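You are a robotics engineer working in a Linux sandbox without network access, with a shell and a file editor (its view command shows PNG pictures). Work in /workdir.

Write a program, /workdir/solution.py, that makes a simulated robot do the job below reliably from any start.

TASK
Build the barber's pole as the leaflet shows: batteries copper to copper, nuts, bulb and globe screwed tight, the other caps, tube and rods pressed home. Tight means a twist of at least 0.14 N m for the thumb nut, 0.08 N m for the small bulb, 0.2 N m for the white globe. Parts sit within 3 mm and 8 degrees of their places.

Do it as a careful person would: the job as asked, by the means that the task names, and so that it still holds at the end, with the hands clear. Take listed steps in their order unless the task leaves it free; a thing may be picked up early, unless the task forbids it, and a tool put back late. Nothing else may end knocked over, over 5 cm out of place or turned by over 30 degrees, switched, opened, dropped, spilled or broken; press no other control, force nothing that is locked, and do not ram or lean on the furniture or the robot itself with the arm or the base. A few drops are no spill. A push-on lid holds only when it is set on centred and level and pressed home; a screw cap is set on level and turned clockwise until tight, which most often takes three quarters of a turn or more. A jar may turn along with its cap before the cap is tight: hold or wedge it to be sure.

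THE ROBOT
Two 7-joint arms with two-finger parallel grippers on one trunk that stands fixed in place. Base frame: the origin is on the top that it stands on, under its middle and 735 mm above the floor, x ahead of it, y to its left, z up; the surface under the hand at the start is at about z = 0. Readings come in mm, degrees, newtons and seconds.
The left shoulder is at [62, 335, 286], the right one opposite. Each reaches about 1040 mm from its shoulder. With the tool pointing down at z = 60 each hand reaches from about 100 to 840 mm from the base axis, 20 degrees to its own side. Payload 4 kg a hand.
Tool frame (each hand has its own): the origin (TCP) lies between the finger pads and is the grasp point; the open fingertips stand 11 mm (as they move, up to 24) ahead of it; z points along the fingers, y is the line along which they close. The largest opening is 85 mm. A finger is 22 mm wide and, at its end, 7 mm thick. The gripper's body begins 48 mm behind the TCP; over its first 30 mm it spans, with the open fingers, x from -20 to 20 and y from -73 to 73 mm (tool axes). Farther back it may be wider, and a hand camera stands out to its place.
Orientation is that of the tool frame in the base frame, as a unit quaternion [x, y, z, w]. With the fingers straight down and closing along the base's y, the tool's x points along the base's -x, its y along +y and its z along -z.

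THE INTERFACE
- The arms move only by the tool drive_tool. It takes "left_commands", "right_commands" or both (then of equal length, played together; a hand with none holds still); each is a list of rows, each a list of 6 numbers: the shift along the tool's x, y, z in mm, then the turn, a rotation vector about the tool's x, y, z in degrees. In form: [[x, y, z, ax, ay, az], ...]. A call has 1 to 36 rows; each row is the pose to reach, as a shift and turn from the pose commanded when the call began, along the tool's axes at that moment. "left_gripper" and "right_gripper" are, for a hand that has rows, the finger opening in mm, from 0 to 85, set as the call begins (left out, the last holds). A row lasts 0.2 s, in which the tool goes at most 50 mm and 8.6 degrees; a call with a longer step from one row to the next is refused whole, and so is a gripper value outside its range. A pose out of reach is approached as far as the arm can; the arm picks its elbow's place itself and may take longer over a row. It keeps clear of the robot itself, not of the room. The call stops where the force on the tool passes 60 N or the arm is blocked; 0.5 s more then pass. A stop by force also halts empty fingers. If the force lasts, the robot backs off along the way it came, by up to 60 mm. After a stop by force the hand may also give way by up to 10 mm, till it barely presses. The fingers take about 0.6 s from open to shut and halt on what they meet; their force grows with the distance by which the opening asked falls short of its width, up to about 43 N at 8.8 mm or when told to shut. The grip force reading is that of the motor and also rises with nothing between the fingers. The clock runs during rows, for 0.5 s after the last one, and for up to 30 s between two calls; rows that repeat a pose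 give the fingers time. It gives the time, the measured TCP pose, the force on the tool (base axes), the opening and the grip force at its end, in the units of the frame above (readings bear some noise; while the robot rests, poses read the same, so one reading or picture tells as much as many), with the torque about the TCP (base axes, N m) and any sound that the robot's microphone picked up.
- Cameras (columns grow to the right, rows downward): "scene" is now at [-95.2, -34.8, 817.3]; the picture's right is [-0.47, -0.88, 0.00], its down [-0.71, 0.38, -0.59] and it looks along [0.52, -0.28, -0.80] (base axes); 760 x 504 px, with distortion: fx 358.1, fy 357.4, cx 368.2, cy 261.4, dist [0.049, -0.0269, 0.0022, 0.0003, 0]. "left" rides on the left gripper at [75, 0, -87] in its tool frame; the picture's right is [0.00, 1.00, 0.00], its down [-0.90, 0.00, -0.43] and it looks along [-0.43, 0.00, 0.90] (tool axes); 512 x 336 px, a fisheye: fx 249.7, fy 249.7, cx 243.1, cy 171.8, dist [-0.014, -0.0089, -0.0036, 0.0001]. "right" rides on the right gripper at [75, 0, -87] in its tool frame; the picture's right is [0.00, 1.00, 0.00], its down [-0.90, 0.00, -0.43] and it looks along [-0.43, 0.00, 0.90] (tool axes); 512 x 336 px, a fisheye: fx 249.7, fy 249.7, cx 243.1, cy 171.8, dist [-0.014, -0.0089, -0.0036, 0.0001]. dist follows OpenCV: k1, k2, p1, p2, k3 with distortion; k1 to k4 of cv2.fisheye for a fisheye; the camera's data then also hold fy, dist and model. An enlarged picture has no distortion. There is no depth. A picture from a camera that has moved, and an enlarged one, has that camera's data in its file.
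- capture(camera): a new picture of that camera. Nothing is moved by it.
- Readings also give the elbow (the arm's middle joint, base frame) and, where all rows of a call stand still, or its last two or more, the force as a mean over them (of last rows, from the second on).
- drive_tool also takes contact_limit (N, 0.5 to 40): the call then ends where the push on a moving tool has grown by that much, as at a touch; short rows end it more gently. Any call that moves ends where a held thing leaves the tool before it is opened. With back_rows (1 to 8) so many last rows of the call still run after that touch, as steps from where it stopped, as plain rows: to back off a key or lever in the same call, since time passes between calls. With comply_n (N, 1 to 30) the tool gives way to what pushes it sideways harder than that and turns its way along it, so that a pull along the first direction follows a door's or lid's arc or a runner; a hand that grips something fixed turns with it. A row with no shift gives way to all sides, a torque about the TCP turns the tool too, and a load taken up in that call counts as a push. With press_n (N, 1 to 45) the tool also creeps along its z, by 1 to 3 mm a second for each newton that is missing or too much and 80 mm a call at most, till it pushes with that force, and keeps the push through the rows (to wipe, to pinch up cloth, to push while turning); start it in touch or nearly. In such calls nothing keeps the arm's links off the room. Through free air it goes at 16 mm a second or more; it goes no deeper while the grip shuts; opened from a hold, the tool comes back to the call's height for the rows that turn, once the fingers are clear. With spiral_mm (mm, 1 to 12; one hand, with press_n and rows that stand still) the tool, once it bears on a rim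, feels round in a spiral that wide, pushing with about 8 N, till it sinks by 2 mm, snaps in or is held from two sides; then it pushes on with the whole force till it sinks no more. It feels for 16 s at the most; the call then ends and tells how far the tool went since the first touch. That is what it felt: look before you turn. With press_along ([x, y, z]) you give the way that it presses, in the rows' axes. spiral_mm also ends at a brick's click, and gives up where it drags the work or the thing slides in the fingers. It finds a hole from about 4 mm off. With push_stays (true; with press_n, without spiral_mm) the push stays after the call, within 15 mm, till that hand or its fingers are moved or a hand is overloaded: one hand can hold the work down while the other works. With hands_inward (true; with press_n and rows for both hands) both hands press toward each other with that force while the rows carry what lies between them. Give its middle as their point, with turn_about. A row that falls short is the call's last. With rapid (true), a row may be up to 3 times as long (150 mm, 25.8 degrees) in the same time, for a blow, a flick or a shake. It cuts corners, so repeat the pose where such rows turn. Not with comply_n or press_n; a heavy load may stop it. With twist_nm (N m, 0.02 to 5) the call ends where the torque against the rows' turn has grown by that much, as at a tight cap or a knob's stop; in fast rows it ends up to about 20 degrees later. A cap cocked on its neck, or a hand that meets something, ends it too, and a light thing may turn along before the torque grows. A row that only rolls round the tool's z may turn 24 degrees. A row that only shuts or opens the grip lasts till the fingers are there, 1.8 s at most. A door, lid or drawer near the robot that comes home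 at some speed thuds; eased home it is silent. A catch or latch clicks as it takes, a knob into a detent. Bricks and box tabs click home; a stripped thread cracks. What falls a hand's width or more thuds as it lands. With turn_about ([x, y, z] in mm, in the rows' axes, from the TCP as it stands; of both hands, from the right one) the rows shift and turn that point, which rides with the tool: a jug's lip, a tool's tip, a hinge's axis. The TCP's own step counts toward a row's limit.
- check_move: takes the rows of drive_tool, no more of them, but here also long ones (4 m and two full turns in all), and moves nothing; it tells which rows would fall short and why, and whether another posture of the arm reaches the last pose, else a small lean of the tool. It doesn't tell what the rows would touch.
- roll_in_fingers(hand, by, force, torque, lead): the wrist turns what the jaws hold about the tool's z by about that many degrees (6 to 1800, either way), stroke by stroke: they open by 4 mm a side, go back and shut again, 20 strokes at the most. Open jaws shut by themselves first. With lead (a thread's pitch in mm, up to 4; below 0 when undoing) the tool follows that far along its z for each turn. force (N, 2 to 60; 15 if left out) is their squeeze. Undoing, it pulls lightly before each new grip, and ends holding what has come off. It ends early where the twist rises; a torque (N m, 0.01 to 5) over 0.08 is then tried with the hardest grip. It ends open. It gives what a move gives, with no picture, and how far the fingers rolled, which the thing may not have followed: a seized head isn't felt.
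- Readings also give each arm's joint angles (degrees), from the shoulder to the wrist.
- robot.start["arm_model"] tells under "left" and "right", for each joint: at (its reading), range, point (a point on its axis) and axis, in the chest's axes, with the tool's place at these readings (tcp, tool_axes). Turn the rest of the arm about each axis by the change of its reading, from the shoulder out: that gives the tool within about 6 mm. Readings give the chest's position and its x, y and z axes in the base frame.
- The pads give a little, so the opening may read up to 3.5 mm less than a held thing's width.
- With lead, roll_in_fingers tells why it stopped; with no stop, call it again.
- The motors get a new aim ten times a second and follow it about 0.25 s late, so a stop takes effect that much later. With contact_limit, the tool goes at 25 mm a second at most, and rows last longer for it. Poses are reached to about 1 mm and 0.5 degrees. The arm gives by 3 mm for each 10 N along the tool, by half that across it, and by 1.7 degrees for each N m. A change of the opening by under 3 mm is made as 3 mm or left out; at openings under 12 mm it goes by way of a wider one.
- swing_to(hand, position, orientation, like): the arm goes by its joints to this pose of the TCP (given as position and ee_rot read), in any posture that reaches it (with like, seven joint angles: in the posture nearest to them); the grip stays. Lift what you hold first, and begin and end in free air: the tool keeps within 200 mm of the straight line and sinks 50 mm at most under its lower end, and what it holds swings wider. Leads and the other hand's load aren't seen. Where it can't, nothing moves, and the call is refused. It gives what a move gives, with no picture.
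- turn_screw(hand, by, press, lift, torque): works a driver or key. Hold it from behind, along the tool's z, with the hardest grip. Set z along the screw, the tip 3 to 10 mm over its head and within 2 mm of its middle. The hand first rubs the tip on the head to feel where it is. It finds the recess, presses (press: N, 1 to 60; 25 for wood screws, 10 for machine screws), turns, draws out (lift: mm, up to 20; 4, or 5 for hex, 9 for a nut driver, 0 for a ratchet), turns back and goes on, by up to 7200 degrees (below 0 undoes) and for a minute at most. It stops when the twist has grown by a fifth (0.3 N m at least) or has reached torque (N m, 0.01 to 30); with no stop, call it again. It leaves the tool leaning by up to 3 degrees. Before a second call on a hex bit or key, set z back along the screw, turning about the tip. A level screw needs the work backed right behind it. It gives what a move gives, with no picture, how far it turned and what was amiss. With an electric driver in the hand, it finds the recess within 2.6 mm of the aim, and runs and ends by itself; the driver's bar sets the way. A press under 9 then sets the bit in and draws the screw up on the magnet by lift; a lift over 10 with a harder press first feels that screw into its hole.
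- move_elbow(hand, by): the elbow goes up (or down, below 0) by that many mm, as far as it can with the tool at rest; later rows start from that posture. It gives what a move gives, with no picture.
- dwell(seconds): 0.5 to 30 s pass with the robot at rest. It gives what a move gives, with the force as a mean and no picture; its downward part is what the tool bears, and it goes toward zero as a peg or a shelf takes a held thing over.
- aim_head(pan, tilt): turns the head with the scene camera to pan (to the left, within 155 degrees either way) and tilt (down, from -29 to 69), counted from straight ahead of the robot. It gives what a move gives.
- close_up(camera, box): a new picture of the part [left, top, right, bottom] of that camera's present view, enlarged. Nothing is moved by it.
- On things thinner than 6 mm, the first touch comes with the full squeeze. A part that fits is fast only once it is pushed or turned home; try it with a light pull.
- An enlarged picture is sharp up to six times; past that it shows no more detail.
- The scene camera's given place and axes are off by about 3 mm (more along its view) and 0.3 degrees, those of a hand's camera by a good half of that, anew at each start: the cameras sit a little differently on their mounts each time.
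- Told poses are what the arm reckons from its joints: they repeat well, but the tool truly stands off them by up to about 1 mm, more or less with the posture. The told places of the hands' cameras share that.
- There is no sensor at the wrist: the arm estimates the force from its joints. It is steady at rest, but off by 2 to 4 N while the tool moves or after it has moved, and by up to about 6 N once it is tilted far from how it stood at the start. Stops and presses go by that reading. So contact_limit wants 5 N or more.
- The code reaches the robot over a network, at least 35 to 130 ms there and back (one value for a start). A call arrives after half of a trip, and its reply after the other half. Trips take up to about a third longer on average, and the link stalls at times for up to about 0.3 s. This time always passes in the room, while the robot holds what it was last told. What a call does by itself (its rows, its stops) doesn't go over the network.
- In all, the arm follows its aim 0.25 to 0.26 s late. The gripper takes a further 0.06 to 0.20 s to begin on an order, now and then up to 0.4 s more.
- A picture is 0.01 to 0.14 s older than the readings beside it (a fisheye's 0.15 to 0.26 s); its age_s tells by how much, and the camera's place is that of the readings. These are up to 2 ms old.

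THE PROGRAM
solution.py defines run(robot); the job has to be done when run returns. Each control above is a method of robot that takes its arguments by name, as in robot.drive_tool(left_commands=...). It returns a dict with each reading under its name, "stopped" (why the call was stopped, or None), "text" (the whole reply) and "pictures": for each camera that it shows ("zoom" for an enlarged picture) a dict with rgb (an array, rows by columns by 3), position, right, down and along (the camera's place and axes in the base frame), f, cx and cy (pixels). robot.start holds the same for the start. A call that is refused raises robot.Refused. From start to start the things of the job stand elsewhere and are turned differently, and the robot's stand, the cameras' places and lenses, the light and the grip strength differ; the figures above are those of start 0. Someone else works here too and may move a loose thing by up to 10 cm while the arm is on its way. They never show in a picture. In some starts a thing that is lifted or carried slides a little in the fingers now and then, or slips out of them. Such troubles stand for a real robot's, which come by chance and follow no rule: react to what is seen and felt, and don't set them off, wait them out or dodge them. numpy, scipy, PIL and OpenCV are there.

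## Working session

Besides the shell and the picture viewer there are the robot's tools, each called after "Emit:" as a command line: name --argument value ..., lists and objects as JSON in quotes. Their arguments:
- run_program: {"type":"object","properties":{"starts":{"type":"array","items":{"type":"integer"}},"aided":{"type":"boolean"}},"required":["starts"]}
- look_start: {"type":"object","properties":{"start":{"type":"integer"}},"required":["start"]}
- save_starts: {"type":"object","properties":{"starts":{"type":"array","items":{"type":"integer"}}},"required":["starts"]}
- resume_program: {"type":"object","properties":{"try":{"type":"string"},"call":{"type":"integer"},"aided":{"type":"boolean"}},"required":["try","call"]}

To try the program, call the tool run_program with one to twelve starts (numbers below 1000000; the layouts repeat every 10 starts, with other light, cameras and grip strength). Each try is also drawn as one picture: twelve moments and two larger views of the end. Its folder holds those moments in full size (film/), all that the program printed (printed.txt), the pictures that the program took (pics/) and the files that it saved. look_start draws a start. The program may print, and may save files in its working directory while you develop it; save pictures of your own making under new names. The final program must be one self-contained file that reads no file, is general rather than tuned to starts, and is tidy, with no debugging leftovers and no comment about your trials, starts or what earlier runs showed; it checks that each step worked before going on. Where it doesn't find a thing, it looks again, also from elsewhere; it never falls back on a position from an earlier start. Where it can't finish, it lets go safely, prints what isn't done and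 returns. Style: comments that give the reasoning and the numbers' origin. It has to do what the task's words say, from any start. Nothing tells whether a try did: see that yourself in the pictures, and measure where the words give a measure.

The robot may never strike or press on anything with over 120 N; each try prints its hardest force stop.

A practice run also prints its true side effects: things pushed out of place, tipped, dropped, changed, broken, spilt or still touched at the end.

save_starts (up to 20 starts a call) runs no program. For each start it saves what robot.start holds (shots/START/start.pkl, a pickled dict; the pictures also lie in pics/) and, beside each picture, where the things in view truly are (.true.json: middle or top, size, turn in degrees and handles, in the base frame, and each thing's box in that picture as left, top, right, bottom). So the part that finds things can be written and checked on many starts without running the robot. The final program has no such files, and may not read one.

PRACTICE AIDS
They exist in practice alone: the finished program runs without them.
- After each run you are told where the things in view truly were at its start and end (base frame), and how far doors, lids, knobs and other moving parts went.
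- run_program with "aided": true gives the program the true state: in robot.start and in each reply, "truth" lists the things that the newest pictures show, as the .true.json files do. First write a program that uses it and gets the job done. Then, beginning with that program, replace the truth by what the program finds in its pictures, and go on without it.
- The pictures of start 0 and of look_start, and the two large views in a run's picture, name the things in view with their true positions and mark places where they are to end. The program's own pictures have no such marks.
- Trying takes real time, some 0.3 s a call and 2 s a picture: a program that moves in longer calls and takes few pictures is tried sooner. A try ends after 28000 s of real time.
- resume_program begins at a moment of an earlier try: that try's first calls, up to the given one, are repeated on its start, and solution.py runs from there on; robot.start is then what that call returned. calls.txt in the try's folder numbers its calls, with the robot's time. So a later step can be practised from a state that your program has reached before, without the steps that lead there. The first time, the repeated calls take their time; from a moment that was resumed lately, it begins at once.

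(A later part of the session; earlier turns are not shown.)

Emit:
run_program --starts '[79,80,81]'

```text
start 79: the program ran to its end; ended at 966 s after 424 calls; force stops 0; side effects: none; picture: runs/058_start79/film.png
truly, at the start (base frame, mm): iron pole foot middle [432.0, -245.0, 30.0], turned 131.0 degrees; gear motor middle [659.0, -182.0, 24.0], turned 162.0 degrees; round battery middle [698.0, -581.0, 19.0], turned 142.0 degrees; round battery middle [730.0, -540.0, 19.0], turned 142.0 degrees; red pole cover middle [578.0, -376.0, 23.0], turned 136.0 degrees; striped drum middle [292.0, -188.0, 70.0], turned 111.0 degrees; open sign middle [220.0, 100.0, 25.0], turned 102.0 degrees; thumb nut middle [696.0, -257.0, 7.0], turned 116.0 degrees; thumb nut middle [752.0, -403.0, 7.0], turned 130.0 degrees; ribbed switch cap middle [395.0, 107.0, 8.0], turned 132.0 degrees; drive disc middle [781.0, -482.0, 15.0], turned 151.0 degrees; clear tube middle [248.0, -110.0, 80.0], turned 125.0 degrees; guard rod middle [169.0, -160.0, 92.0], turned 139.0 degrees; guard rod middle [139.0, -134.0, 92.0], turned 139.0 degrees; guard rod middle [108.0, -108.0, 92.0], turned 139.0 degrees; guard rod middle [78.0, -82.0, 92.0], turned 139.0 degrees
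truly, at the end (base frame, mm): iron pole foot middle [432.0, -245.0, 30.0], turned 131.0 degrees; gear motor middle [432.0, -245.0, 36.0], turned 132.0 degrees; round battery middle [401.0, -272.0, 25.0], turned 131.0 degrees; round battery middle [463.0, -218.0, 25.0], turned -49.0 degrees; red pole cover middle [432.0, -246.0, 37.0], turned 131.0 degrees; striped drum middle [292.0, -188.0, 70.0], turned 111.0 degrees; open sign middle [220.0, 100.0, 25.0], turned 102.0 degrees; thumb nut middle [474.0, -294.0, 53.0], turned 85.0 degrees; thumb nut middle [390.0, -197.0, 53.0], turned 141.0 degrees; ribbed switch cap middle [384.0, -288.0, 54.0], turned 76.0 degrees; drive disc middle [836.0, -537.0, 15.0], turned 149.0 degrees; clear tube middle [248.0, -110.0, 80.0], turned 125.0 degrees; guard rod middle [169.0, -160.0, 92.0], turned 139.0 degrees; guard rod middle [139.0, -134.0, 92.0], turned 139.0 degrees; guard rod middle [108.0, -108.0, 92.0], turned 139.0 degrees; guard rod middle [78.0, -82.0, 92.0], turned 139.0 degrees
In place: the battery.
In place: the battery.
In place: the motor.
In place: the red cover.
Tightened the thumb nut to 0.20 N m.
In place: the thumb nut.
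Tightened the thumb nut to 0.20 N m.
In place: the thumb nut.
In place: the switch cap.
Trouble: the drive disc is no longer where it was.
Trouble: the drive disc is nowhere to be seen.
Trouble: the drive disc is nowhere to be seen.
Trouble: the hand cannot get at the drive disc.
Given up: the drive disc could not be put in its place.  Not in place: drive disc, striped drum, clear tube, guard rod, guard rod, guard rod, guard rod, blue top plate, lamp holder, bulb, white globe, brass finial, sign.

start 80: the program ran to its end; ended at 868 s after 368 calls; force stops 0; side effects: none; picture: runs/058_start80/film.png
truly, at the start (base frame, mm): iron pole foot middle [446.0, -245.0, 30.0], turned 137.0 degrees; gear motor middle [654.0, -218.0, 24.0], turned 118.0 degrees; round battery middle [654.0, -576.0, 19.0], turned 149.0 degrees; round battery middle [680.0, -531.0, 19.0], turned 149.0 degrees; red pole cover middle [573.0, -418.0, 23.0], turned 144.0 degrees; striped drum middle [285.0, -300.0, 70.0], turned 158.0 degrees; open sign middle [224.0, 87.0, 25.0], turned 123.0 degrees; thumb nut middle [642.0, -294.0, 7.0], turned 116.0 degrees; thumb nut middle [694.0, -329.0, 7.0], turned 99.0 degrees; ribbed switch cap middle [288.0, 153.0, 8.0], turned 136.0 degrees; drive disc middle [753.0, -406.0, 15.0], turned 135.0 degrees; clear tube middle [218.0, -218.0, 80.0], turned 130.0 degrees; guard rod middle [196.0, -62.0, 92.0], turned 116.0 degrees; guard rod middle [178.0, -26.0, 92.0], turned 116.0 degrees; guard rod middle [161.0, 10.0, 92.0], turned 116.0 degrees; guard rod middle [144.0, 46.0, 92.0], turned 116.0 degrees
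truly, at the end (base frame, mm): iron pole foot middle [445.0, -245.0, 30.0], turned 137.0 degrees; gear motor middle [445.0, -245.0, 36.0], turned 137.0 degrees; round battery middle [417.0, -275.0, 25.0], turned 137.0 degrees; round battery middle [474.0, -215.0, 25.0], turned -43.0 degrees; red pole cover middle [446.0, -245.0, 37.0], turned 137.0 degrees; striped drum middle [444.0, -245.0, 125.0], turned 164.0 degrees; open sign middle [224.0, 87.0, 25.0], turned 123.0 degrees; thumb nut middle [492.0, -288.0, 53.0], turned 103.0 degrees; thumb nut middle [399.0, -201.0, 53.0], turned 102.0 degrees; ribbed switch cap middle [402.0, -291.0, 54.0], turned 93.0 degrees; drive disc middle [445.0, -245.0, 66.0], turned 152.0 degrees; clear tube middle [446.0, -245.0, 126.0], turned 117.0 degrees; guard rod middle [400.0, -246.0, 132.0], turned 44.0 degrees; guard rod middle [276.0, -390.0, 5.0], turned -131.0 degrees; guard rod middle [161.0, 10.0, 92.0], turned 116.0 degrees; guard rod middle [144.0, 46.0, 92.0], turned 116.0 degrees
In place: the battery.
In place: the battery.
In place: the motor.
In place: the red cover.
Tightened the thumb nut to 0.20 N m.
In place: the thumb nut.
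Tightened the thumb nut to 0.20 N m.
In place: the thumb nut.
In place: the switch cap.
In place: the drive disc.
In place: the striped drum.
In place: the clear tube.
In place: the guard rod.
Trouble: the guard rod slipped out of the fingers.
Trouble: the hand cannot get at the guard rod.
Trouble: the hand cannot get at the guard rod.
Trouble: the hand cannot get at the guard rod.
Given up: the guard rod could not be put in its place.  Not in place: guard rod, guard rod, guard rod, blue top plate, lamp holder, bulb, white globe, brass finial, sign.

start 81: the program ran to its end; ended at 1449 s after 673 calls; force stops 0; side effects: none; picture: runs/058_start81/film.png
truly, at the start (base frame, mm): iron pole foot middle [436.0, -248.0, 30.0], turned 140.0 degrees; gear motor middle [606.0, -224.0, 24.0], turned 136.0 degrees; round battery middle [649.0, -601.0, 19.0], turned 132.0 degrees; round battery middle [688.0, -566.0, 19.0], turned 132.0 degrees; red pole cover middle [571.0, -430.0, 23.0], turned 119.0 degrees; striped drum middle [293.0, -307.0, 70.0], turned 120.0 degrees; open sign middle [217.0, 137.0, 25.0], turned 126.0 degrees; thumb nut middle [677.0, -270.0, 7.0], turned 168.0 degrees; thumb nut middle [693.0, -326.0, 7.0], turned 125.0 degrees; ribbed switch cap middle [324.0, 94.0, 8.0], turned 123.0 degrees; drive disc middle [763.0, -457.0, 15.0], turned 157.0 degrees; clear tube middle [156.0, -254.0, 80.0], turned 162.0 degrees; guard rod middle [202.0, -74.0, 92.0], turned 134.0 degrees; guard rod middle [174.0, -45.0, 92.0], turned 134.0 degrees; guard rod middle [146.0, -16.0, 92.0], turned 134.0 degrees; guard rod middle [118.0, 12.0, 92.0], turned 134.0 degrees
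truly, at the end (base frame, mm): iron pole foot middle [436.0, -248.0, 30.0], turned 140.0 degrees; round battery middle [410.0, -280.0, 25.0], turned 140.0 degrees; round battery middle [463.0, -217.0, 25.0], turned -40.0 degrees; red pole cover middle [437.0, -248.0, 37.0], turned 140.0 degrees; striped drum middle [436.0, -247.0, 125.0], turned 119.0 degrees; open sign middle [477.0, -199.0, 66.0], turned 140.0 degrees; thumb nut middle [485.0, -289.0, 53.0], turned 155.0 degrees; thumb nut middle [387.0, -207.0, 53.0], turned 148.0 degrees; ribbed switch cap middle [395.0, -297.0, 54.0], turned 80.0 degrees; clear tube middle [437.0, -248.0, 126.0], turned 142.0 degrees; guard rod middle [391.0, -251.0, 132.0], turned 44.0 degrees; guard rod middle [440.0, -294.0, 132.0], turned 83.0 degrees; guard rod middle [482.0, -244.0, 132.0], turned 164.0 degrees; guard rod middle [433.0, -202.0, 132.0], turned 155.0 degrees; blue crown middle [437.0, -248.0, 215.0], turned 140.0 degrees; lamp holder middle [437.0, -248.0, 227.0], turned 66.0 degrees
In place: the battery.
In place: the battery.
In place: the motor.
In place: the red cover.
Tightened the thumb nut to 0.20 N m.
In place: the thumb nut.
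Tightened the thumb nut to 0.20 N m.
In place: the thumb nut.
In place: the switch cap.
In place: the drive disc.
In place: the striped drum.
In place: the clear tube.
In place: the guard rod.
In place: the guard rod.
In place: the guard rod.
In place: the guard rod.
In place: the blue top plate.
In place: the lamp holder.
Tightened the bulb to 0.13 N m.
In place: the bulb.
Tightened the white globe to 0.35 N m.
In place: the white globe.
In place: the brass finial.
In place: the sign.
The pole is built.
```

```bash
cd /workdir; ls runs/058_start79 runs/058_start79/pics | head -40; tail -50 runs/058_start79/calls.txt | cut -c1-220
```

```text
runs/058_start79:
calls.txt
film
film.png
pics
printed.txt
solution.py

runs/058_start79/pics:
000_left.json
000_left.png
000_right.json
000_right.png
000_scene.json
000_scene.png
009_zoom.json
009_zoom.png
011_zoom.json
011_zoom.png
014_zoom.json
014_zoom.png
016_zoom.json
016_zoom.png
019_zoom.json
019_zoom.png
021_zoom.json
021_zoom.png
027_zoom.json
027_zoom.png
031_zoom.json
031_zoom.png
034_zoom.json
034_zoom.png
036_zoom.json
036_zoom.png
038_zoom.json
038_zoom.png
041_zoom.json
041_zoom.png
043_zoom.json
375 869.7 s close_up
376 872.8 s drive_tool
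377 872.8 s close_up
378 874.3 s drive_tool
379 876.5 s drive_tool
380 876.5 s close_up
381 878.0 s drive_tool
382 878.8 s move_elbow
383 881.0 s drive_tool
384 881.1 s close_up
385 885.7 s move_elbow
386 889.2 s drive_tool
387 889.3 s close_up
388 892.0 s drive_tool
389 892.1 s close_up
390 894.4 s drive_tool
391 896.2 s drive_tool
392 896.3 s close_up
393 903.9 s drive_tool
394 904.0 s close_up
395 907.0 s drive_tool
396 907.1 s close_up
397 910.1 s drive_tool
398 910.2 s close_up
399 913.2 s drive_tool
400 913.3 s close_up
401 916.4 s drive_tool
402 916.4 s close_up
403 918.4 s drive_tool
404 921.5 s drive_tool
405 921.6 s close_up
406 923.1 s drive_tool
407 925.3 s drive_tool
408 925.3 s close_up
409 926.8 s drive_tool
410 927.6 s move_elbow
411 929.8 s drive_tool
412 930.0 s close_up
413 934.6 s move_elbow
414 937.6 s drive_tool
415 937.7 s close_up
416 944.0 s drive_tool
417 944.1 s close_up
418 948.3 s drive_tool
419 948.4 s close_up
420 953.1 s move_elbow
421 957.7 s drive_tool
422 957.8 s close_up
423 959.8 s drive_tool
424 965.5 s drive_tool
```

View /workdir/runs/058_start79/film.png

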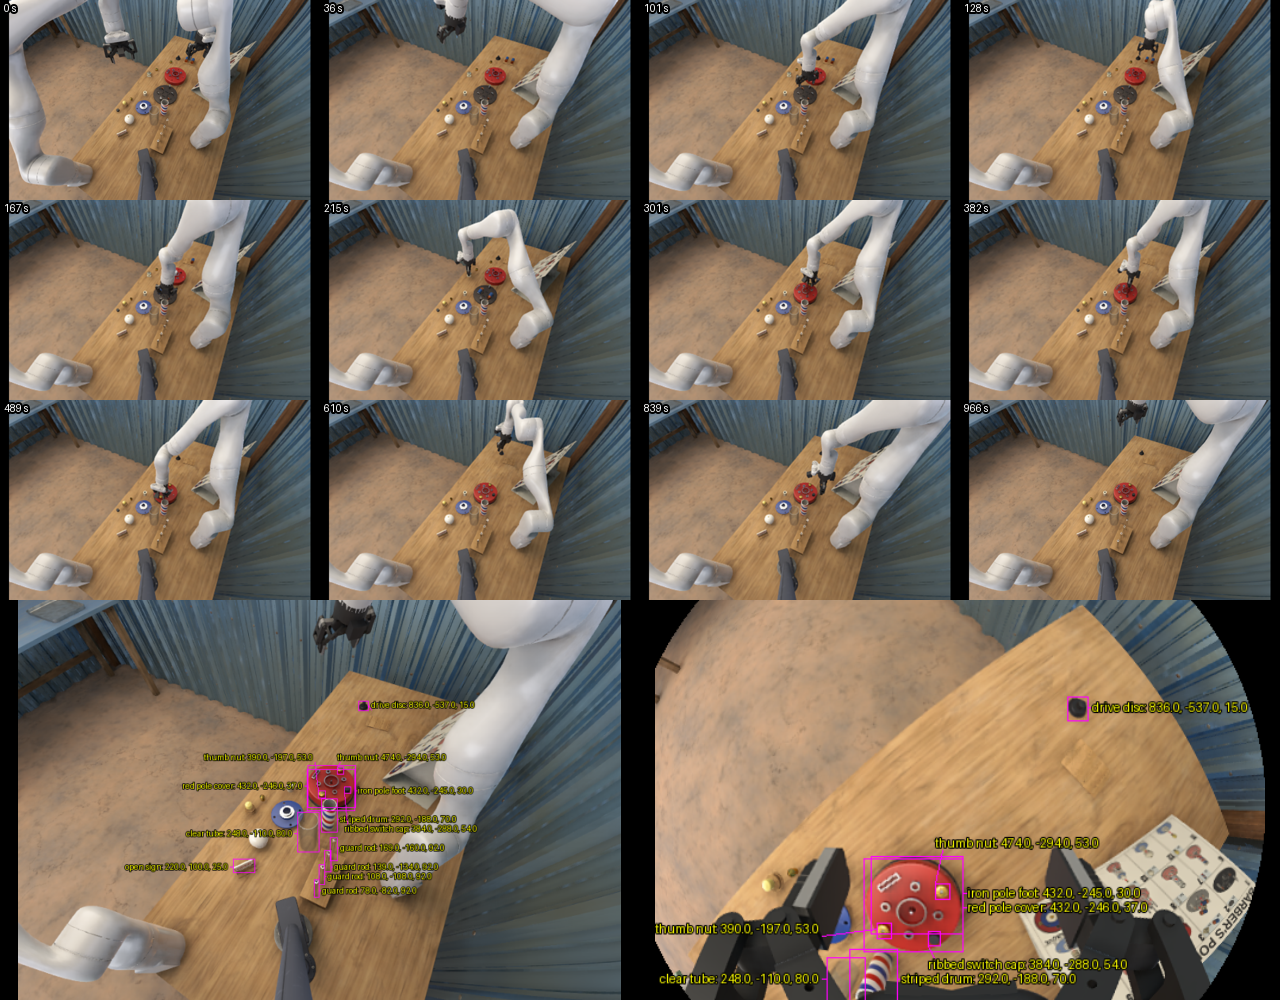

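View /workdir/runs/058_start80/film.png

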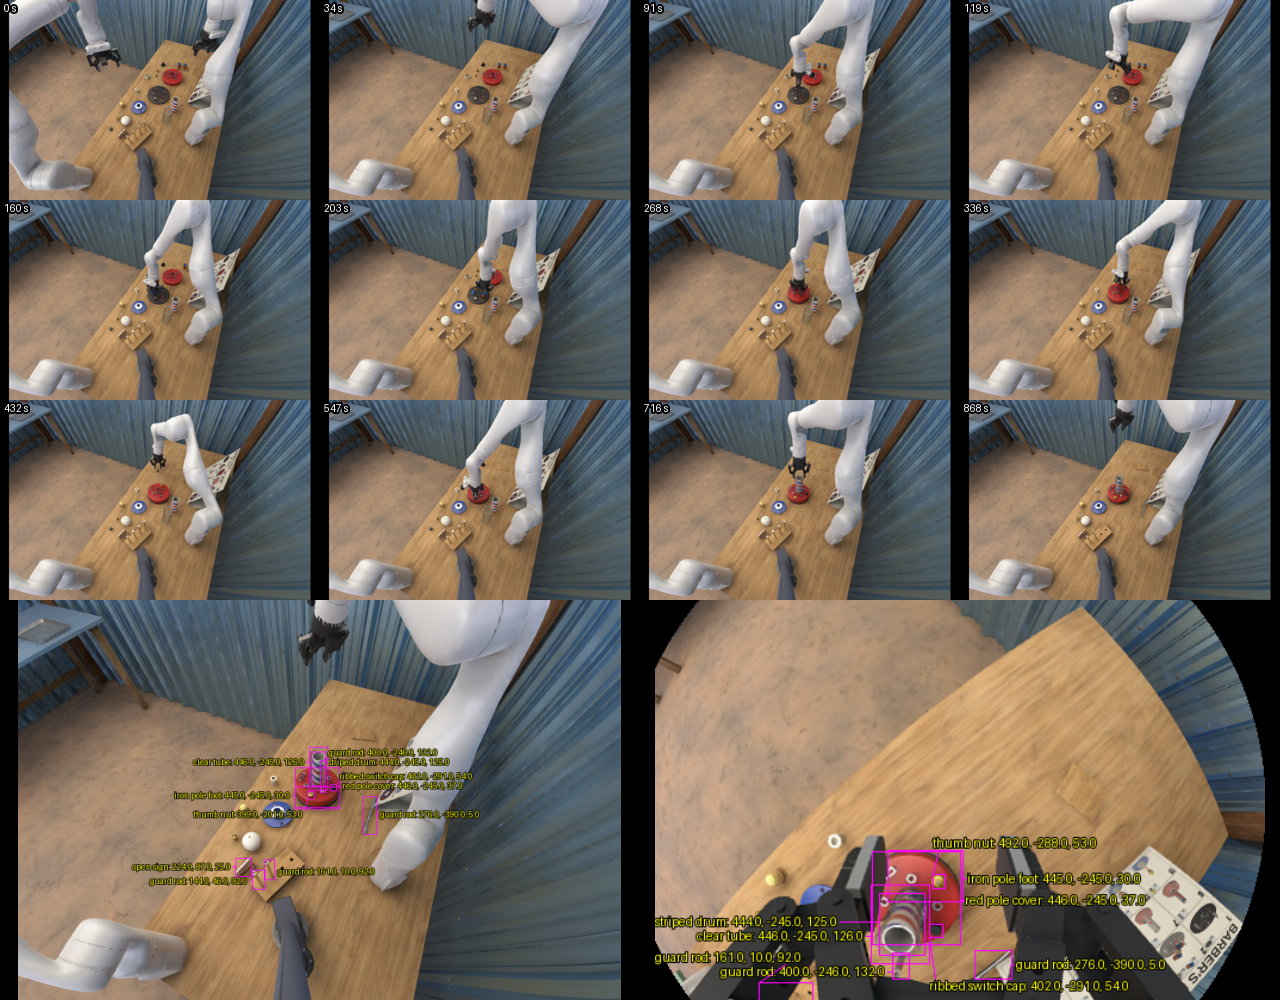

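```bash
cd /workdir; nproc; for r in runs/058_* runs/057_*; do echo $r; ls -l --time-style=full-iso $r/pics | awk 'NR>1{print $7}' | sort | sed -n '1p;$p'; ls $r/pics | wc -l; ls -l --time-style=full-iso $r/film.png $r/solution.py| awk '{print $7}'; done
```

```text
2
runs/058_start79
00:00:00.000000000
00:00:00.000000000
294
00:00:00.000000000
16:52:35.084791000
runs/058_start80
00:00:00.000000000
00:00:00.000000000
222
00:00:00.000000000
16:52:34.768274798
runs/058_start81
00:00:00.000000000
00:00:00.000000000
368
00:00:00.000000000
16:52:35.097883819
runs/057_start76
00:00:00.000000000
00:00:00.000000000
452
00:00:00.000000000
15:35:49.450986161
runs/057_start77
00:00:00.000000000
00:00:00.000000000
370
00:00:00.000000000
15:35:48.561766516
runs/057_start78
00:00:00.000000000
00:00:00.000000000
400
00:00:00.000000000
15:35:48.168639790
```

```bash
cd /workdir; ls src dev; sed -n 1,420p tidy.py
```

```text
dev:
M0.pkl
S.py
circ.py
edges.json
fake.py
k1.py
k2.py
layouts.json
leaf.py
lg.sh
lib0.py
meas.py
mk.sh
mont.py
p49.py
p50.py
p51.py
p52.py
p53.py
res.sh
rz.py
strip.py
sub.py
t1.py
t10.py
t11.py
t12.py
t13.py
t14.py
t15.py
t16.py
t17.py
t18.py
t19.py
t2.py
t20.py
t21.py
t22.py
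t23.py
t24.py
t25.py
t26.py
t27.py
t28.py
t3.py
t30.py
t31.py
t32.py
t33.py
t4.py
t40.py
t41.py
t42.py
t43.py
t44.py
t45.py
t46.py
t47.py
t48.py
t49.py
t5.py
t50.py
t6.py
t60.py
t61.py
t62.py
t7.py
t8.py
t9.py
xlib.py

src:
a_base.py
b_arm.py
c_shapes.py
d_parts.py
e_vision.py
f_eyes.py
g_room.py
h_find.py
i_take.py
j_build.py
z_run.py
"""Builds the barber's pole from its kit with the right arm.

Lengths are mm, angles degrees, forces N.  A pose is a 4 x 4 matrix in the base frame.
Every part has its own frame: the origin under its middle, z up as it stands on the table.
"""
import contextlib
import copy
import itertools
import math

import cv2
import numpy as np
from scipy.optimize import least_squares
from scipy.spatial.transform import Rotation


class Trouble(Exception):
    """A step did not work out."""


FAULTS = Trouble, ValueError, cv2.error     # a fit to a picture that shows too little can also fail in its sums


# ----------------------------------------------------------------------------- poses

def shift(x=0.0, y=0.0, z=0.0):
    T = np.eye(4)
    T[:3, 3] = x, y, z
    return T


def turn(x=0.0, y=0.0, z=0.0):
    """A pose that only turns, by this rotation vector."""
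    T = np.eye(4)
    T[:3, :3] = Rotation.from_rotvec([x, y, z], degrees=True).as_matrix()
    return T


def upright(x, y, z=0.0, yaw=0.0):
    return shift(x, y, z) @ turn(z=yaw)


def carry(T, points):
    return np.asarray(points, float) @ T[:3, :3].T + T[:3, 3]


def rotvec(T):
    return Rotation.from_matrix(T[:3, :3]).as_rotvec(degrees=True)


def yaw_of(T):
    return math.degrees(math.atan2(T[1, 0], T[0, 0]))


def wrap(angle, period=360.0):
    return (angle + period / 2) % period - period / 2


def apart(A, B):
    """Distance between two poses, seen from above."""
    return float(np.linalg.norm(A[:2, 3] - B[:2, 3]))


inv = np.linalg.inv
DOWN = turn(y=180)      # fingers straight down, the hand camera looking along the base's x


# ----------------------------------------------------------------------------- the arm

SHOULDER = np.array([62.0, -335.0, 286.0])
WRIST_BACK = 310.0      # TCP to the wrist's bend, from arm_model
ARM_SPAN = 735.0        # upper arm and forearm, from arm_model
CAMERA_PITCH = 25.5     # the hand camera looks inward by asin(0.43)
CAMERA = shift(75, 0, -87) @ turn(y=-CAMERA_PITCH) @ turn(z=90)     # its axes: right, down, along


def bearing(T):
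    """Direction from the shoulder to the wrist of a tool pose."""
    wrist = carry(T, [0, 0, -WRIST_BACK]) - SHOULDER
    return math.degrees(math.atan2(wrist[1], wrist[0]))


def tilt_and_yaw(T):
    """Splits a tool pose into a level rotation vector that leans it, and its yaw."""
    axis = np.cross([0, 0, -1.0], T[:3, 2])
    sine = np.linalg.norm(axis)
    tilt = axis / max(sine, 1e-9) * math.degrees(math.atan2(sine, -T[2, 2]))
    return tilt, yaw_of(turn(*-tilt) @ T @ DOWN)


def level(T):
    """The tool's pose without its lean."""
    return upright(*T[:3, 3], tilt_and_yaw(T)[1]) @ DOWN


def wrist_roll(T):
    """About what the last joint reads at this pose: with the elbow up it is the yaw counted
    from the arm's bearing, less 170 degrees."""
    return wrap(tilt_and_yaw(T)[1] - bearing(T) - 170)


def forearm(T):
    """The forearm's direction with the elbow up.  It is 314 mm long, the upper arm 421 mm, and it
    dips under the line to the wrist by the angle of their triangle."""
    to_wrist = carry(T, [0, 0, -WRIST_BACK]) - SHOULDER
    span = np.linalg.norm(to_wrist)
    slope = math.asin(to_wrist[2] / span) - math.acos(np.clip((span ** 2 + 314 ** 2 - 421 ** 2) / (2 * span * 314), -1, 1))
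    return np.r_[to_wrist[:2] / np.linalg.norm(to_wrist[:2]) * math.cos(slope), math.sin(slope)]


def elbow_ahead(T):
    """How far the raised elbow stands out from the shoulder toward the wrist, seen from above."""
    return float(np.linalg.norm((carry(T, [0, 0, -WRIST_BACK]) - SHOULDER)[:2]) - 314 * np.linalg.norm(forearm(T)[:2]))


def reachable(T, spare=1.0):
    """Whether the arm takes this pose with its elbow up, off the wall behind the shoulder, and its
    joints off their ends.  Poses to work at keep the whole spare; poses on the way may use it up."""
    span = np.linalg.norm(carry(T, [0, 0, -WRIST_BACK]) - SHOULDER)
    return (230 + 15 * spare < span < ARM_SPAN - 4 - 10 * spare and abs(wrist_roll(T)) <= 160 - 15 * spare
            and elbow_ahead(T) > 70 * spare - 115
            and math.degrees(math.acos(forearm(T) @ T[:3, 2])) < 115 - 5 * spare)      # the wrist bends 117 at most


def limber(T, spare):
    """As reachable, for poses that lean far over: there the wrist must not be near straight, nor
    bent upward, and the last joint's angle is reckoned in full."""
    if not reachable(T, spare):
        return False
    along = forearm(T)
    x, y, z = along @ T[:3, :3]
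    return T[2, 2] < -0.95 or (z < 0.93 - 0.03 * spare and (T[:3, 2] - z * along)[2] < 0.2 - 0.1 * spare
                               and abs(wrap(math.degrees(math.atan2(y, x)) + 10)) < 155 - 15 * spare)


def tip_reach(opening):
    """How far the fingertips stand ahead of the TCP: they swing on links of 57 mm."""
    return math.sqrt(57.15 ** 2 - (opening / 2 - 4.9) ** 2) - 32.0


def line(start, goal, step):
    """Poses from start to goal, gentle at both ends.  The yaw goes the way round that the
    last joint allows."""
    tilt0, yaw0 = tilt_and_yaw(start)
    tilt1, yaw1 = tilt_and_yaw(goal)
    about = wrist_roll(goal) - wrist_roll(start) + bearing(goal) - bearing(start)
    swing = about + wrap(yaw1 - yaw0 - about)
    way = goal[:3, 3] - start[:3, 3]
    rows = max(np.linalg.norm(way) / step, math.hypot(swing, np.linalg.norm(tilt1 - tilt0)) / 8)
    speeds = np.ones(1 if rows < 0.3 else math.ceil(rows + 1))
    speeds[[0, -1]] = 0.5
    return [shift(*(start[:3, 3] + s * way)) @ turn(*(tilt0 + s * (tilt1 - tilt0)))
            @ turn(z=yaw0 + s * swing) @ DOWN for s in np.cumsum(speeds) / speeds.sum()]


def rows_from(start, poses):
    return [np.r_[T[:3, 3], rotvec(T)].tolist() for T in inv(start) @ np.array(poses)]


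def camera_at(point, yaw, lean=0.0):
    """The tool pose that puts the hand camera at this point."""
    tool = turn(z=yaw) @ DOWN @ turn(y=lean)
    return shift(*(point - (tool @ CAMERA)[:3, 3])) @ tool


class Arm:
    """The right arm, moved by poses in the base frame."""

    def __init__(self, robot):
        self.robot = robot
        self.now = robot.start
        self.aim = self.pose            # the pose last commanded, from which rows count
        self.snaps = self.pops = 0      # how often a push fit has been heard going in, and coming out

    def call(self, name, **arguments):
        try:
            self.now = getattr(self.robot, name)(**arguments)
        except self.robot.Refused as refusal:
            raise Trouble(f"the robot refused a move: {refusal}")
        self.aim = self.pose
        heard = str(self.now.get("heard"))
        self.snaps += heard.count("snap")
        self.pops += heard.count("pop")
        return self.now["stopped"]

    def pose_of(self, hand):
        T = shift(*self.now[hand + "_position"])
        T[:3, :3] = Rotation.from_quat(self.now[hand + "_ee_rot"]).as_matrix()
        return T

    @property
    def pose(self):
        return self.pose_of("right")

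    @property
    def opening(self):
        return self.now["right_grip_width"]

    @property
    def force(self):
        return np.array(self.now["right_contact_force"])

    @property
    def twist(self):
        return self.now["right_ft_torque"][2]

    def play(self, poses, grip=None, **options):
        """One call through these poses.  Returns why it was stopped, or None."""
        if grip is not None:
            options["right_gripper"] = float(np.clip(grip, 0, 85))
        stopped = self.call("drive_tool", right_commands=rows_from(self.aim, poses), **options)
        if not stopped and "press_n" not in options and "comply_n" not in options:
            # The arm ends 0.3 mm off its aim at random, and the aim that rows add up to drifts
            # as much: the middle of the two is the best guess.
            off = inv(poses[-1]) @ self.pose
            if np.linalg.norm(off[:3, 3]) < 3:
                self.aim = poses[-1] @ shift(*off[:3, 3] / 2) @ turn(*rotvec(off) / 2)
        return stopped

    def go(self, *goals, step=45.0, grip=None, settle=False, **options):
        """Straight lines through the goals.  Returns why it was stopped, or None.  A picture needs
        the arm settled: it is 0.25 s old, and the arm then still stood up to 1.6 mm off."""
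        poses, at = [], self.aim
        for goal in goals:
            poses += line(at, goal, step)
            at = goal
        poses += [at] * 3 * settle
        while poses:
            count = 1 + len(list(itertools.takewhile(self.in_one_call, poses[1:36])))
            stopped = self.play(poses[:count], grip=grip, **options)
            if stopped:
                return stopped
            poses, grip = poses[count:], None
            if poses:       # the arm has stopped a little off the line: rejoin it
                self.lift_elbow()
                poses = line(self.aim, poses[0], step) + poses[1:]
        return None

    def in_one_call(self, T):
        """A row turns by less than half a turn.  And close to the shoulder the elbow swings out by
        nearly as much as the bearing changes: from 45 degrees on, it can meet the wall."""
        return (np.linalg.norm(rotvec(inv(self.aim) @ T)) < 165
                and (elbow_ahead(T) > 60 or abs(bearing(T) - bearing(self.aim)) < 18))

    def roll(self, angle, grip=None, pitch=0.0, step=13):
        """Turns about the tool's axis, clockwise as seen from above, following a thread of this pitch.
        The last joint does 14 degrees a row; if asked for more, the whole arm swings round."""
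        angles, options = np.linspace(0, angle, math.ceil(abs(angle) / step) + 1)[1:].tolist(), {}
        if grip is not None:
            angles, options["right_gripper"] = [0] * 3 + angles, grip       # time for the fingers
        return self.call("drive_tool", right_commands=[[0, 0, pitch * a / 360, 0, 0, a] for a in angles + [angle] * 2], **options)

    def drag(self, **options):
        """Turns on by 72 degrees.  Returns the mean twist, as one reading on the move scatters by 0.06 N m."""
        readings = []
        for _ in range(8):
            self.call("drive_tool", right_commands=[[0, 0, 0, 0, 0, 9]], **options)
            readings.append(self.twist)
        return np.mean(readings)

    def wind(self, angle, width):
        """Grips a thing of this width firmly, turns it slowly, and lets go.  Returns the twist that it
        held: the reading is off by up to 0.15 N m, but its drop as the fingers open is good to 0.03."""
        self.fingers(width - 10)
        self.roll(angle, step=2)
        loaded = self.twist
        self.fingers(width + 9)
        return loaded - self.twist

    def pushing(self, force):
        """The options for a push straight down.  The arm gives outward by 0.05 mm for each newton,
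        an eighth of what it gives upward, so the push is aimed that much toward the shoulder."""
        inward = (SHOULDER - self.aim[:3, 3])[:2]
        way = np.r_[0.12 * inward / np.linalg.norm(inward), -1]
        return {"press_n": force, "press_along": (way @ self.aim[:3, :3]).tolist()}

    def lift_elbow(self):
        """Brings the elbow back over the line from the shoulder to the wrist, if it has drifted."""
        wrist, elbow = carry(self.pose, [0, 0, -WRIST_BACK]) - SHOULDER, self.now["right_elbow"] - SHOULDER
        if abs(np.cross(wrist, elbow)[2]) > 60 * np.linalg.norm(wrist[:2]):
            if self.call("move_elbow", hand="right", by=300):
                print("The elbow met something.")

    def swing(self, goal):
        """Goes by the joints to this pose, into the elbow-up posture that all planning assumes."""
        like = [bearing(goal), 15, 0, 72, 0, 70, wrist_roll(goal)]
        return self.call("swing_to", hand="right", position=goal[:3, 3].tolist(), like=like,
                         orientation=Rotation.from_matrix(goal[:3, :3]).as_quat().tolist())

    def fingers(self, opening):
        self.play([self.aim], grip=opening)
        return self.opening


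class LeftArm:
    """The left arm only steadies the pole.  Its hand lies level, one finger over the other, and its
    station is the wrist's bearing and reach from the shoulder, its height, and the fingers' heading."""

    SHOULDER = SHOULDER * [1, -1, 0]
    PARKED = np.array([55.0, 350, 250, 55])

    def __init__(self, arm):
        self.arm, self.station = arm, self.PARKED

    def pose_at(self, station):
        azimuth, reach, z, heading = station
        wrist = self.SHOULDER + carry(turn(z=azimuth), [reach, 0, z])
        return upright(*wrist, heading) @ shift(x=WRIST_BACK) @ turn(y=90) @ turn(z=90)

    def station_at(self, point, heading, short):
        """The station that has the TCP this far short of the point."""
        x, y, z = point - carry(turn(z=heading), [WRIST_BACK + short, 0, 0]) - self.SHOULDER
        return np.array([math.degrees(math.atan2(y, x)), math.hypot(x, y), z, heading])

    def play(self, poses, **options):
        return self.arm.call("drive_tool", left_commands=rows_from(self.arm.pose_of("left"), poses), **options)

    def set_out(self):
        """Goes straight across to its own side, with the last joint turned away from its end,
        and there takes up the level posture."""
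        start, parked = self.arm.pose_of("left"), self.pose_at(self.PARKED)
        way = np.array([330, 720, 380]) - start[:3, 3]
        self.play([shift(*(s * way)) @ start @ turn(z=-70 * s) for s in np.linspace(0, 1, 25)[1:]])
        self.arm.call("swing_to", hand="left", position=parked[:3, 3].tolist(), like=[-55, 50, 0, 127, 0, -88, -90],
                      orientation=Rotation.from_matrix(parked[:3, :3]).as_quat().tolist())

    def go(self, goal, step=40.0, **options):
        """Sweeps round the shoulder to a station.  Returns why it was stopped, or None."""
        way = goal - self.station
        length = np.linalg.norm(way[1:3]) + math.radians(abs(way[0]) * 400 + abs(way[3]) * WRIST_BACK)
        shares = np.linspace(0, 1, math.ceil(length / step) + 2)[1:]
        for part in np.array_split(shares, math.ceil(len(shares) / 34)):
            poses = [self.pose_at(self.station + s * way) for s in part]
            stopped = self.play(poses + poses[-1:], **options)
            if stopped:
                break
        self.station = self.station_at(self.arm.pose_of("left")[:3, 3], self.station[3] + part[-1] * way[3], 0)
        return stopped

    def fingers(self, opening):
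        self.arm.call("drive_tool", left_commands=[[0] * 6], left_gripper=opening)
        return self.arm.now["left_grip_width"]


# ----------------------------------------------------------------------------- shapes

class Body:
    def moved(self, by):
        body = copy.copy(self)
        body.at, body.middle = by @ self.at, carry(by, self.middle)
        return body


class Lathe(Body):
    """A turned body.  The profile is a closed line of (radius, height) that runs out along
    the underside, up the outside and back in."""

    def __init__(self, profile, at=None):
        self.profile = np.array(profile, float)
        self.at = np.eye(4) if at is None else at
        self.low = self.profile[:, 1].min()
        self.middle = carry(self.at, [0, 0, self.profile[:, 1].mean()])
        cells = np.round((self.profile - [0, self.low]) * 8).astype(np.int32) + 1
        self.section = cv2.fillPoly(np.zeros(cells.max(0)[::-1] + 2, np.uint8), [cells], 1)

    def inside(self, points):
        local = carry(inv(self.at), points)
        rows, columns = self.section.shape
        row = np.clip((local[..., 2] - self.low) * 8 + 1.5, 0, rows - 1).astype(int)
        column = np.minimum(np.hypot(local[..., 0], local[..., 1]) * 8 + 1.5, columns - 1).astype(int)
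        return self.section[row, column] > 0

    def surface(self, spacing):
        """Points all over it."""
        rings = np.vstack([np.linspace(a, b, math.ceil(np.linalg.norm(b - a) / spacing), endpoint=False)
                           for a, b in zip(self.profile, np.roll(self.profile, -1, 0))])
        return carry(self.at, [(r * math.cos(a), r * math.sin(a), z) for r, z in rings
                               for a in np.linspace(0, 2 * np.pi, math.ceil(6.3 * r / spacing) + 3, endpoint=False)])

    def edges(self, eye, spacing):
        """Points and directions of its corners and of its outline as seen from the eye."""
        eye = carry(inv(self.at), eye)
        sides = np.roll(self.profile, -1, 0) - self.profile
        normals = sides[:, ::-1] * [1, -1] / np.linalg.norm(sides, axis=1)[:, None]
        found = []
        for (r, z), side, normal, before in zip(self.profile, sides, normals, np.roll(normals, 1, 0)):
            if r > 0:
                angle = np.linspace(0, 2 * np.pi, int(np.clip(6.3 * r / spacing, 12, 90)), endpoint=False)
                c, s = np.cos(angle), np.sin(angle)
                sight = np.c_[eye[0] * c + eye[1] * s - r, np.full(len(c), eye[2] - z)]
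                front, front_before = sight @ normal > 0, sight @ before > 0
                sharp = normal @ before < 0.87      # a bend under 30 degrees shows no line
                shown = (front != front_before) | (sharp & front)
                found.append(np.c_[r * c, r * s, z + 0 * c, -s, c, 0 * c][shown])
            lean = normal[0] * math.hypot(eye[0], eye[1])
            grazing = (normal[0] * r - normal[1] * (eye[2] - z)) / lean if lean > 1e-6 else 2
            if abs(grazing) < 1:
                count = int(np.clip(np.linalg.norm(side) / spacing, 1, 30))
                along = [r, z] + np.outer((np.arange(count) + 0.5) / count, side)
                for sign in (-1, 1):
                    angle = math.atan2(eye[1], eye[0]) + sign * math.acos(grazing)
                    lift = np.array([[math.cos(angle), math.sin(angle), 0], [0, 0, 1]])
                    found.append(np.c_[along @ lift, np.tile(side @ lift, (count, 1))])
        found = np.vstack(found)
        return carry(self.at, found[:, :3]), found[:, 3:] @ self.at[:3, :3].T


class Block(Body):
    """A box, given by two opposite corners."""

    def __init__(self, low, high, at=None):
        self.corners = np.array([low, high], float)
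        self.at = np.eye(4) if at is None else at
        self.middle = carry(self.at, self.corners.mean(axis=0))

    def inside(self, points):
        local = carry(inv(self.at), points)
        return np.all((local > self.corners[0]) & (local < self.corners[1]), axis=-1)

    def surface(self, spacing):
```

```bash
cd /workdir; for r in runs/04[5-9]_* runs/05*; do echo $r $(stat -c %y $r/solution.py | cut -c12-19) $(tail -1 $r/calls.txt | cut -c1-20) $(stat -c %y $r | cut -c12-19); done
```

```text
runs/045_start61 07:24:35 532 1152.0 s drive_t 07:34:12
runs/046_start61 07:37:14 635 1353.7 s drive_t 07:52:59
runs/047_start61 08:09:00 595 1187.0 s close_u 08:18:54
runs/048_start62 08:49:21 383 763.3 s close_up 09:09:46
runs/048_start64 08:49:21 312 644.7 s close_up 09:06:25
runs/048_start65 08:49:19 457 1049.5 s drive_t 09:21:45
runs/049_start66 09:38:52 663 1478.7 s drive_t 10:26:31
runs/049_start67 09:38:52 729 1524.1 s drive_t 10:28:46
runs/049_start68 09:38:52 713 1506.0 s drive_t 10:27:12
runs/050_start63 10:50:00 845 1722.4 s drive_t 11:39:56
runs/050_start65 10:49:58 670 1498.2 s drive_t 11:31:53
runs/050_start69 10:50:01 611 1362.7 s drive_t 11:28:03
runs/051_start70 11:51:43 700 1451.9 s drive_t 12:37:55
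runs/051_start71 11:51:44 783 1569.9 s drive_t 12:42:38
runs/051_start72 11:51:43 623 1370.0 s drive_t 12:34:24
runs/052_start72 12:47:48 79 169.8 s drive_too 12:50:46
runs/053_start71 12:52:17 774 1365.8 s drive_t 13:31:00
runs/054_start71 13:34:52 845 1509.5 s drive_t 13:56:14
runs/055_start73 14:03:35 794 1589.8 s drive_t 14:52:21
runs/055_start74 14:03:35 520 1031.2 s drive_t 14:33:38
runs/055_start75 14:03:34 703 1455.0 s drive_t 14:47:49
runs/056_start71 15:00:29 451 968.8 s close_up 15:25:03
runs/056_start73 15:00:29 286 620.8 s close_up 15:16:23
runs/056_start75 15:00:28 316 687.2 s close_up 15:18:42
runs/057_start76 15:35:49 799 1694.5 s drive_t 16:40:07
runs/057_start77 15:35:48 676 1446.4 s drive_t 16:30:30
runs/057_start78 15:35:48 865 1793.0 s close_u 16:44:33
runs/058_start79 16:52:35 424 965.5 s drive_to 17:24:22
runs/058_start80 16:52:34 368 867.6 s drive_to 17:21:52
runs/058_start81 16:52:35 673 1448.9 s drive_t 17:54:23
```

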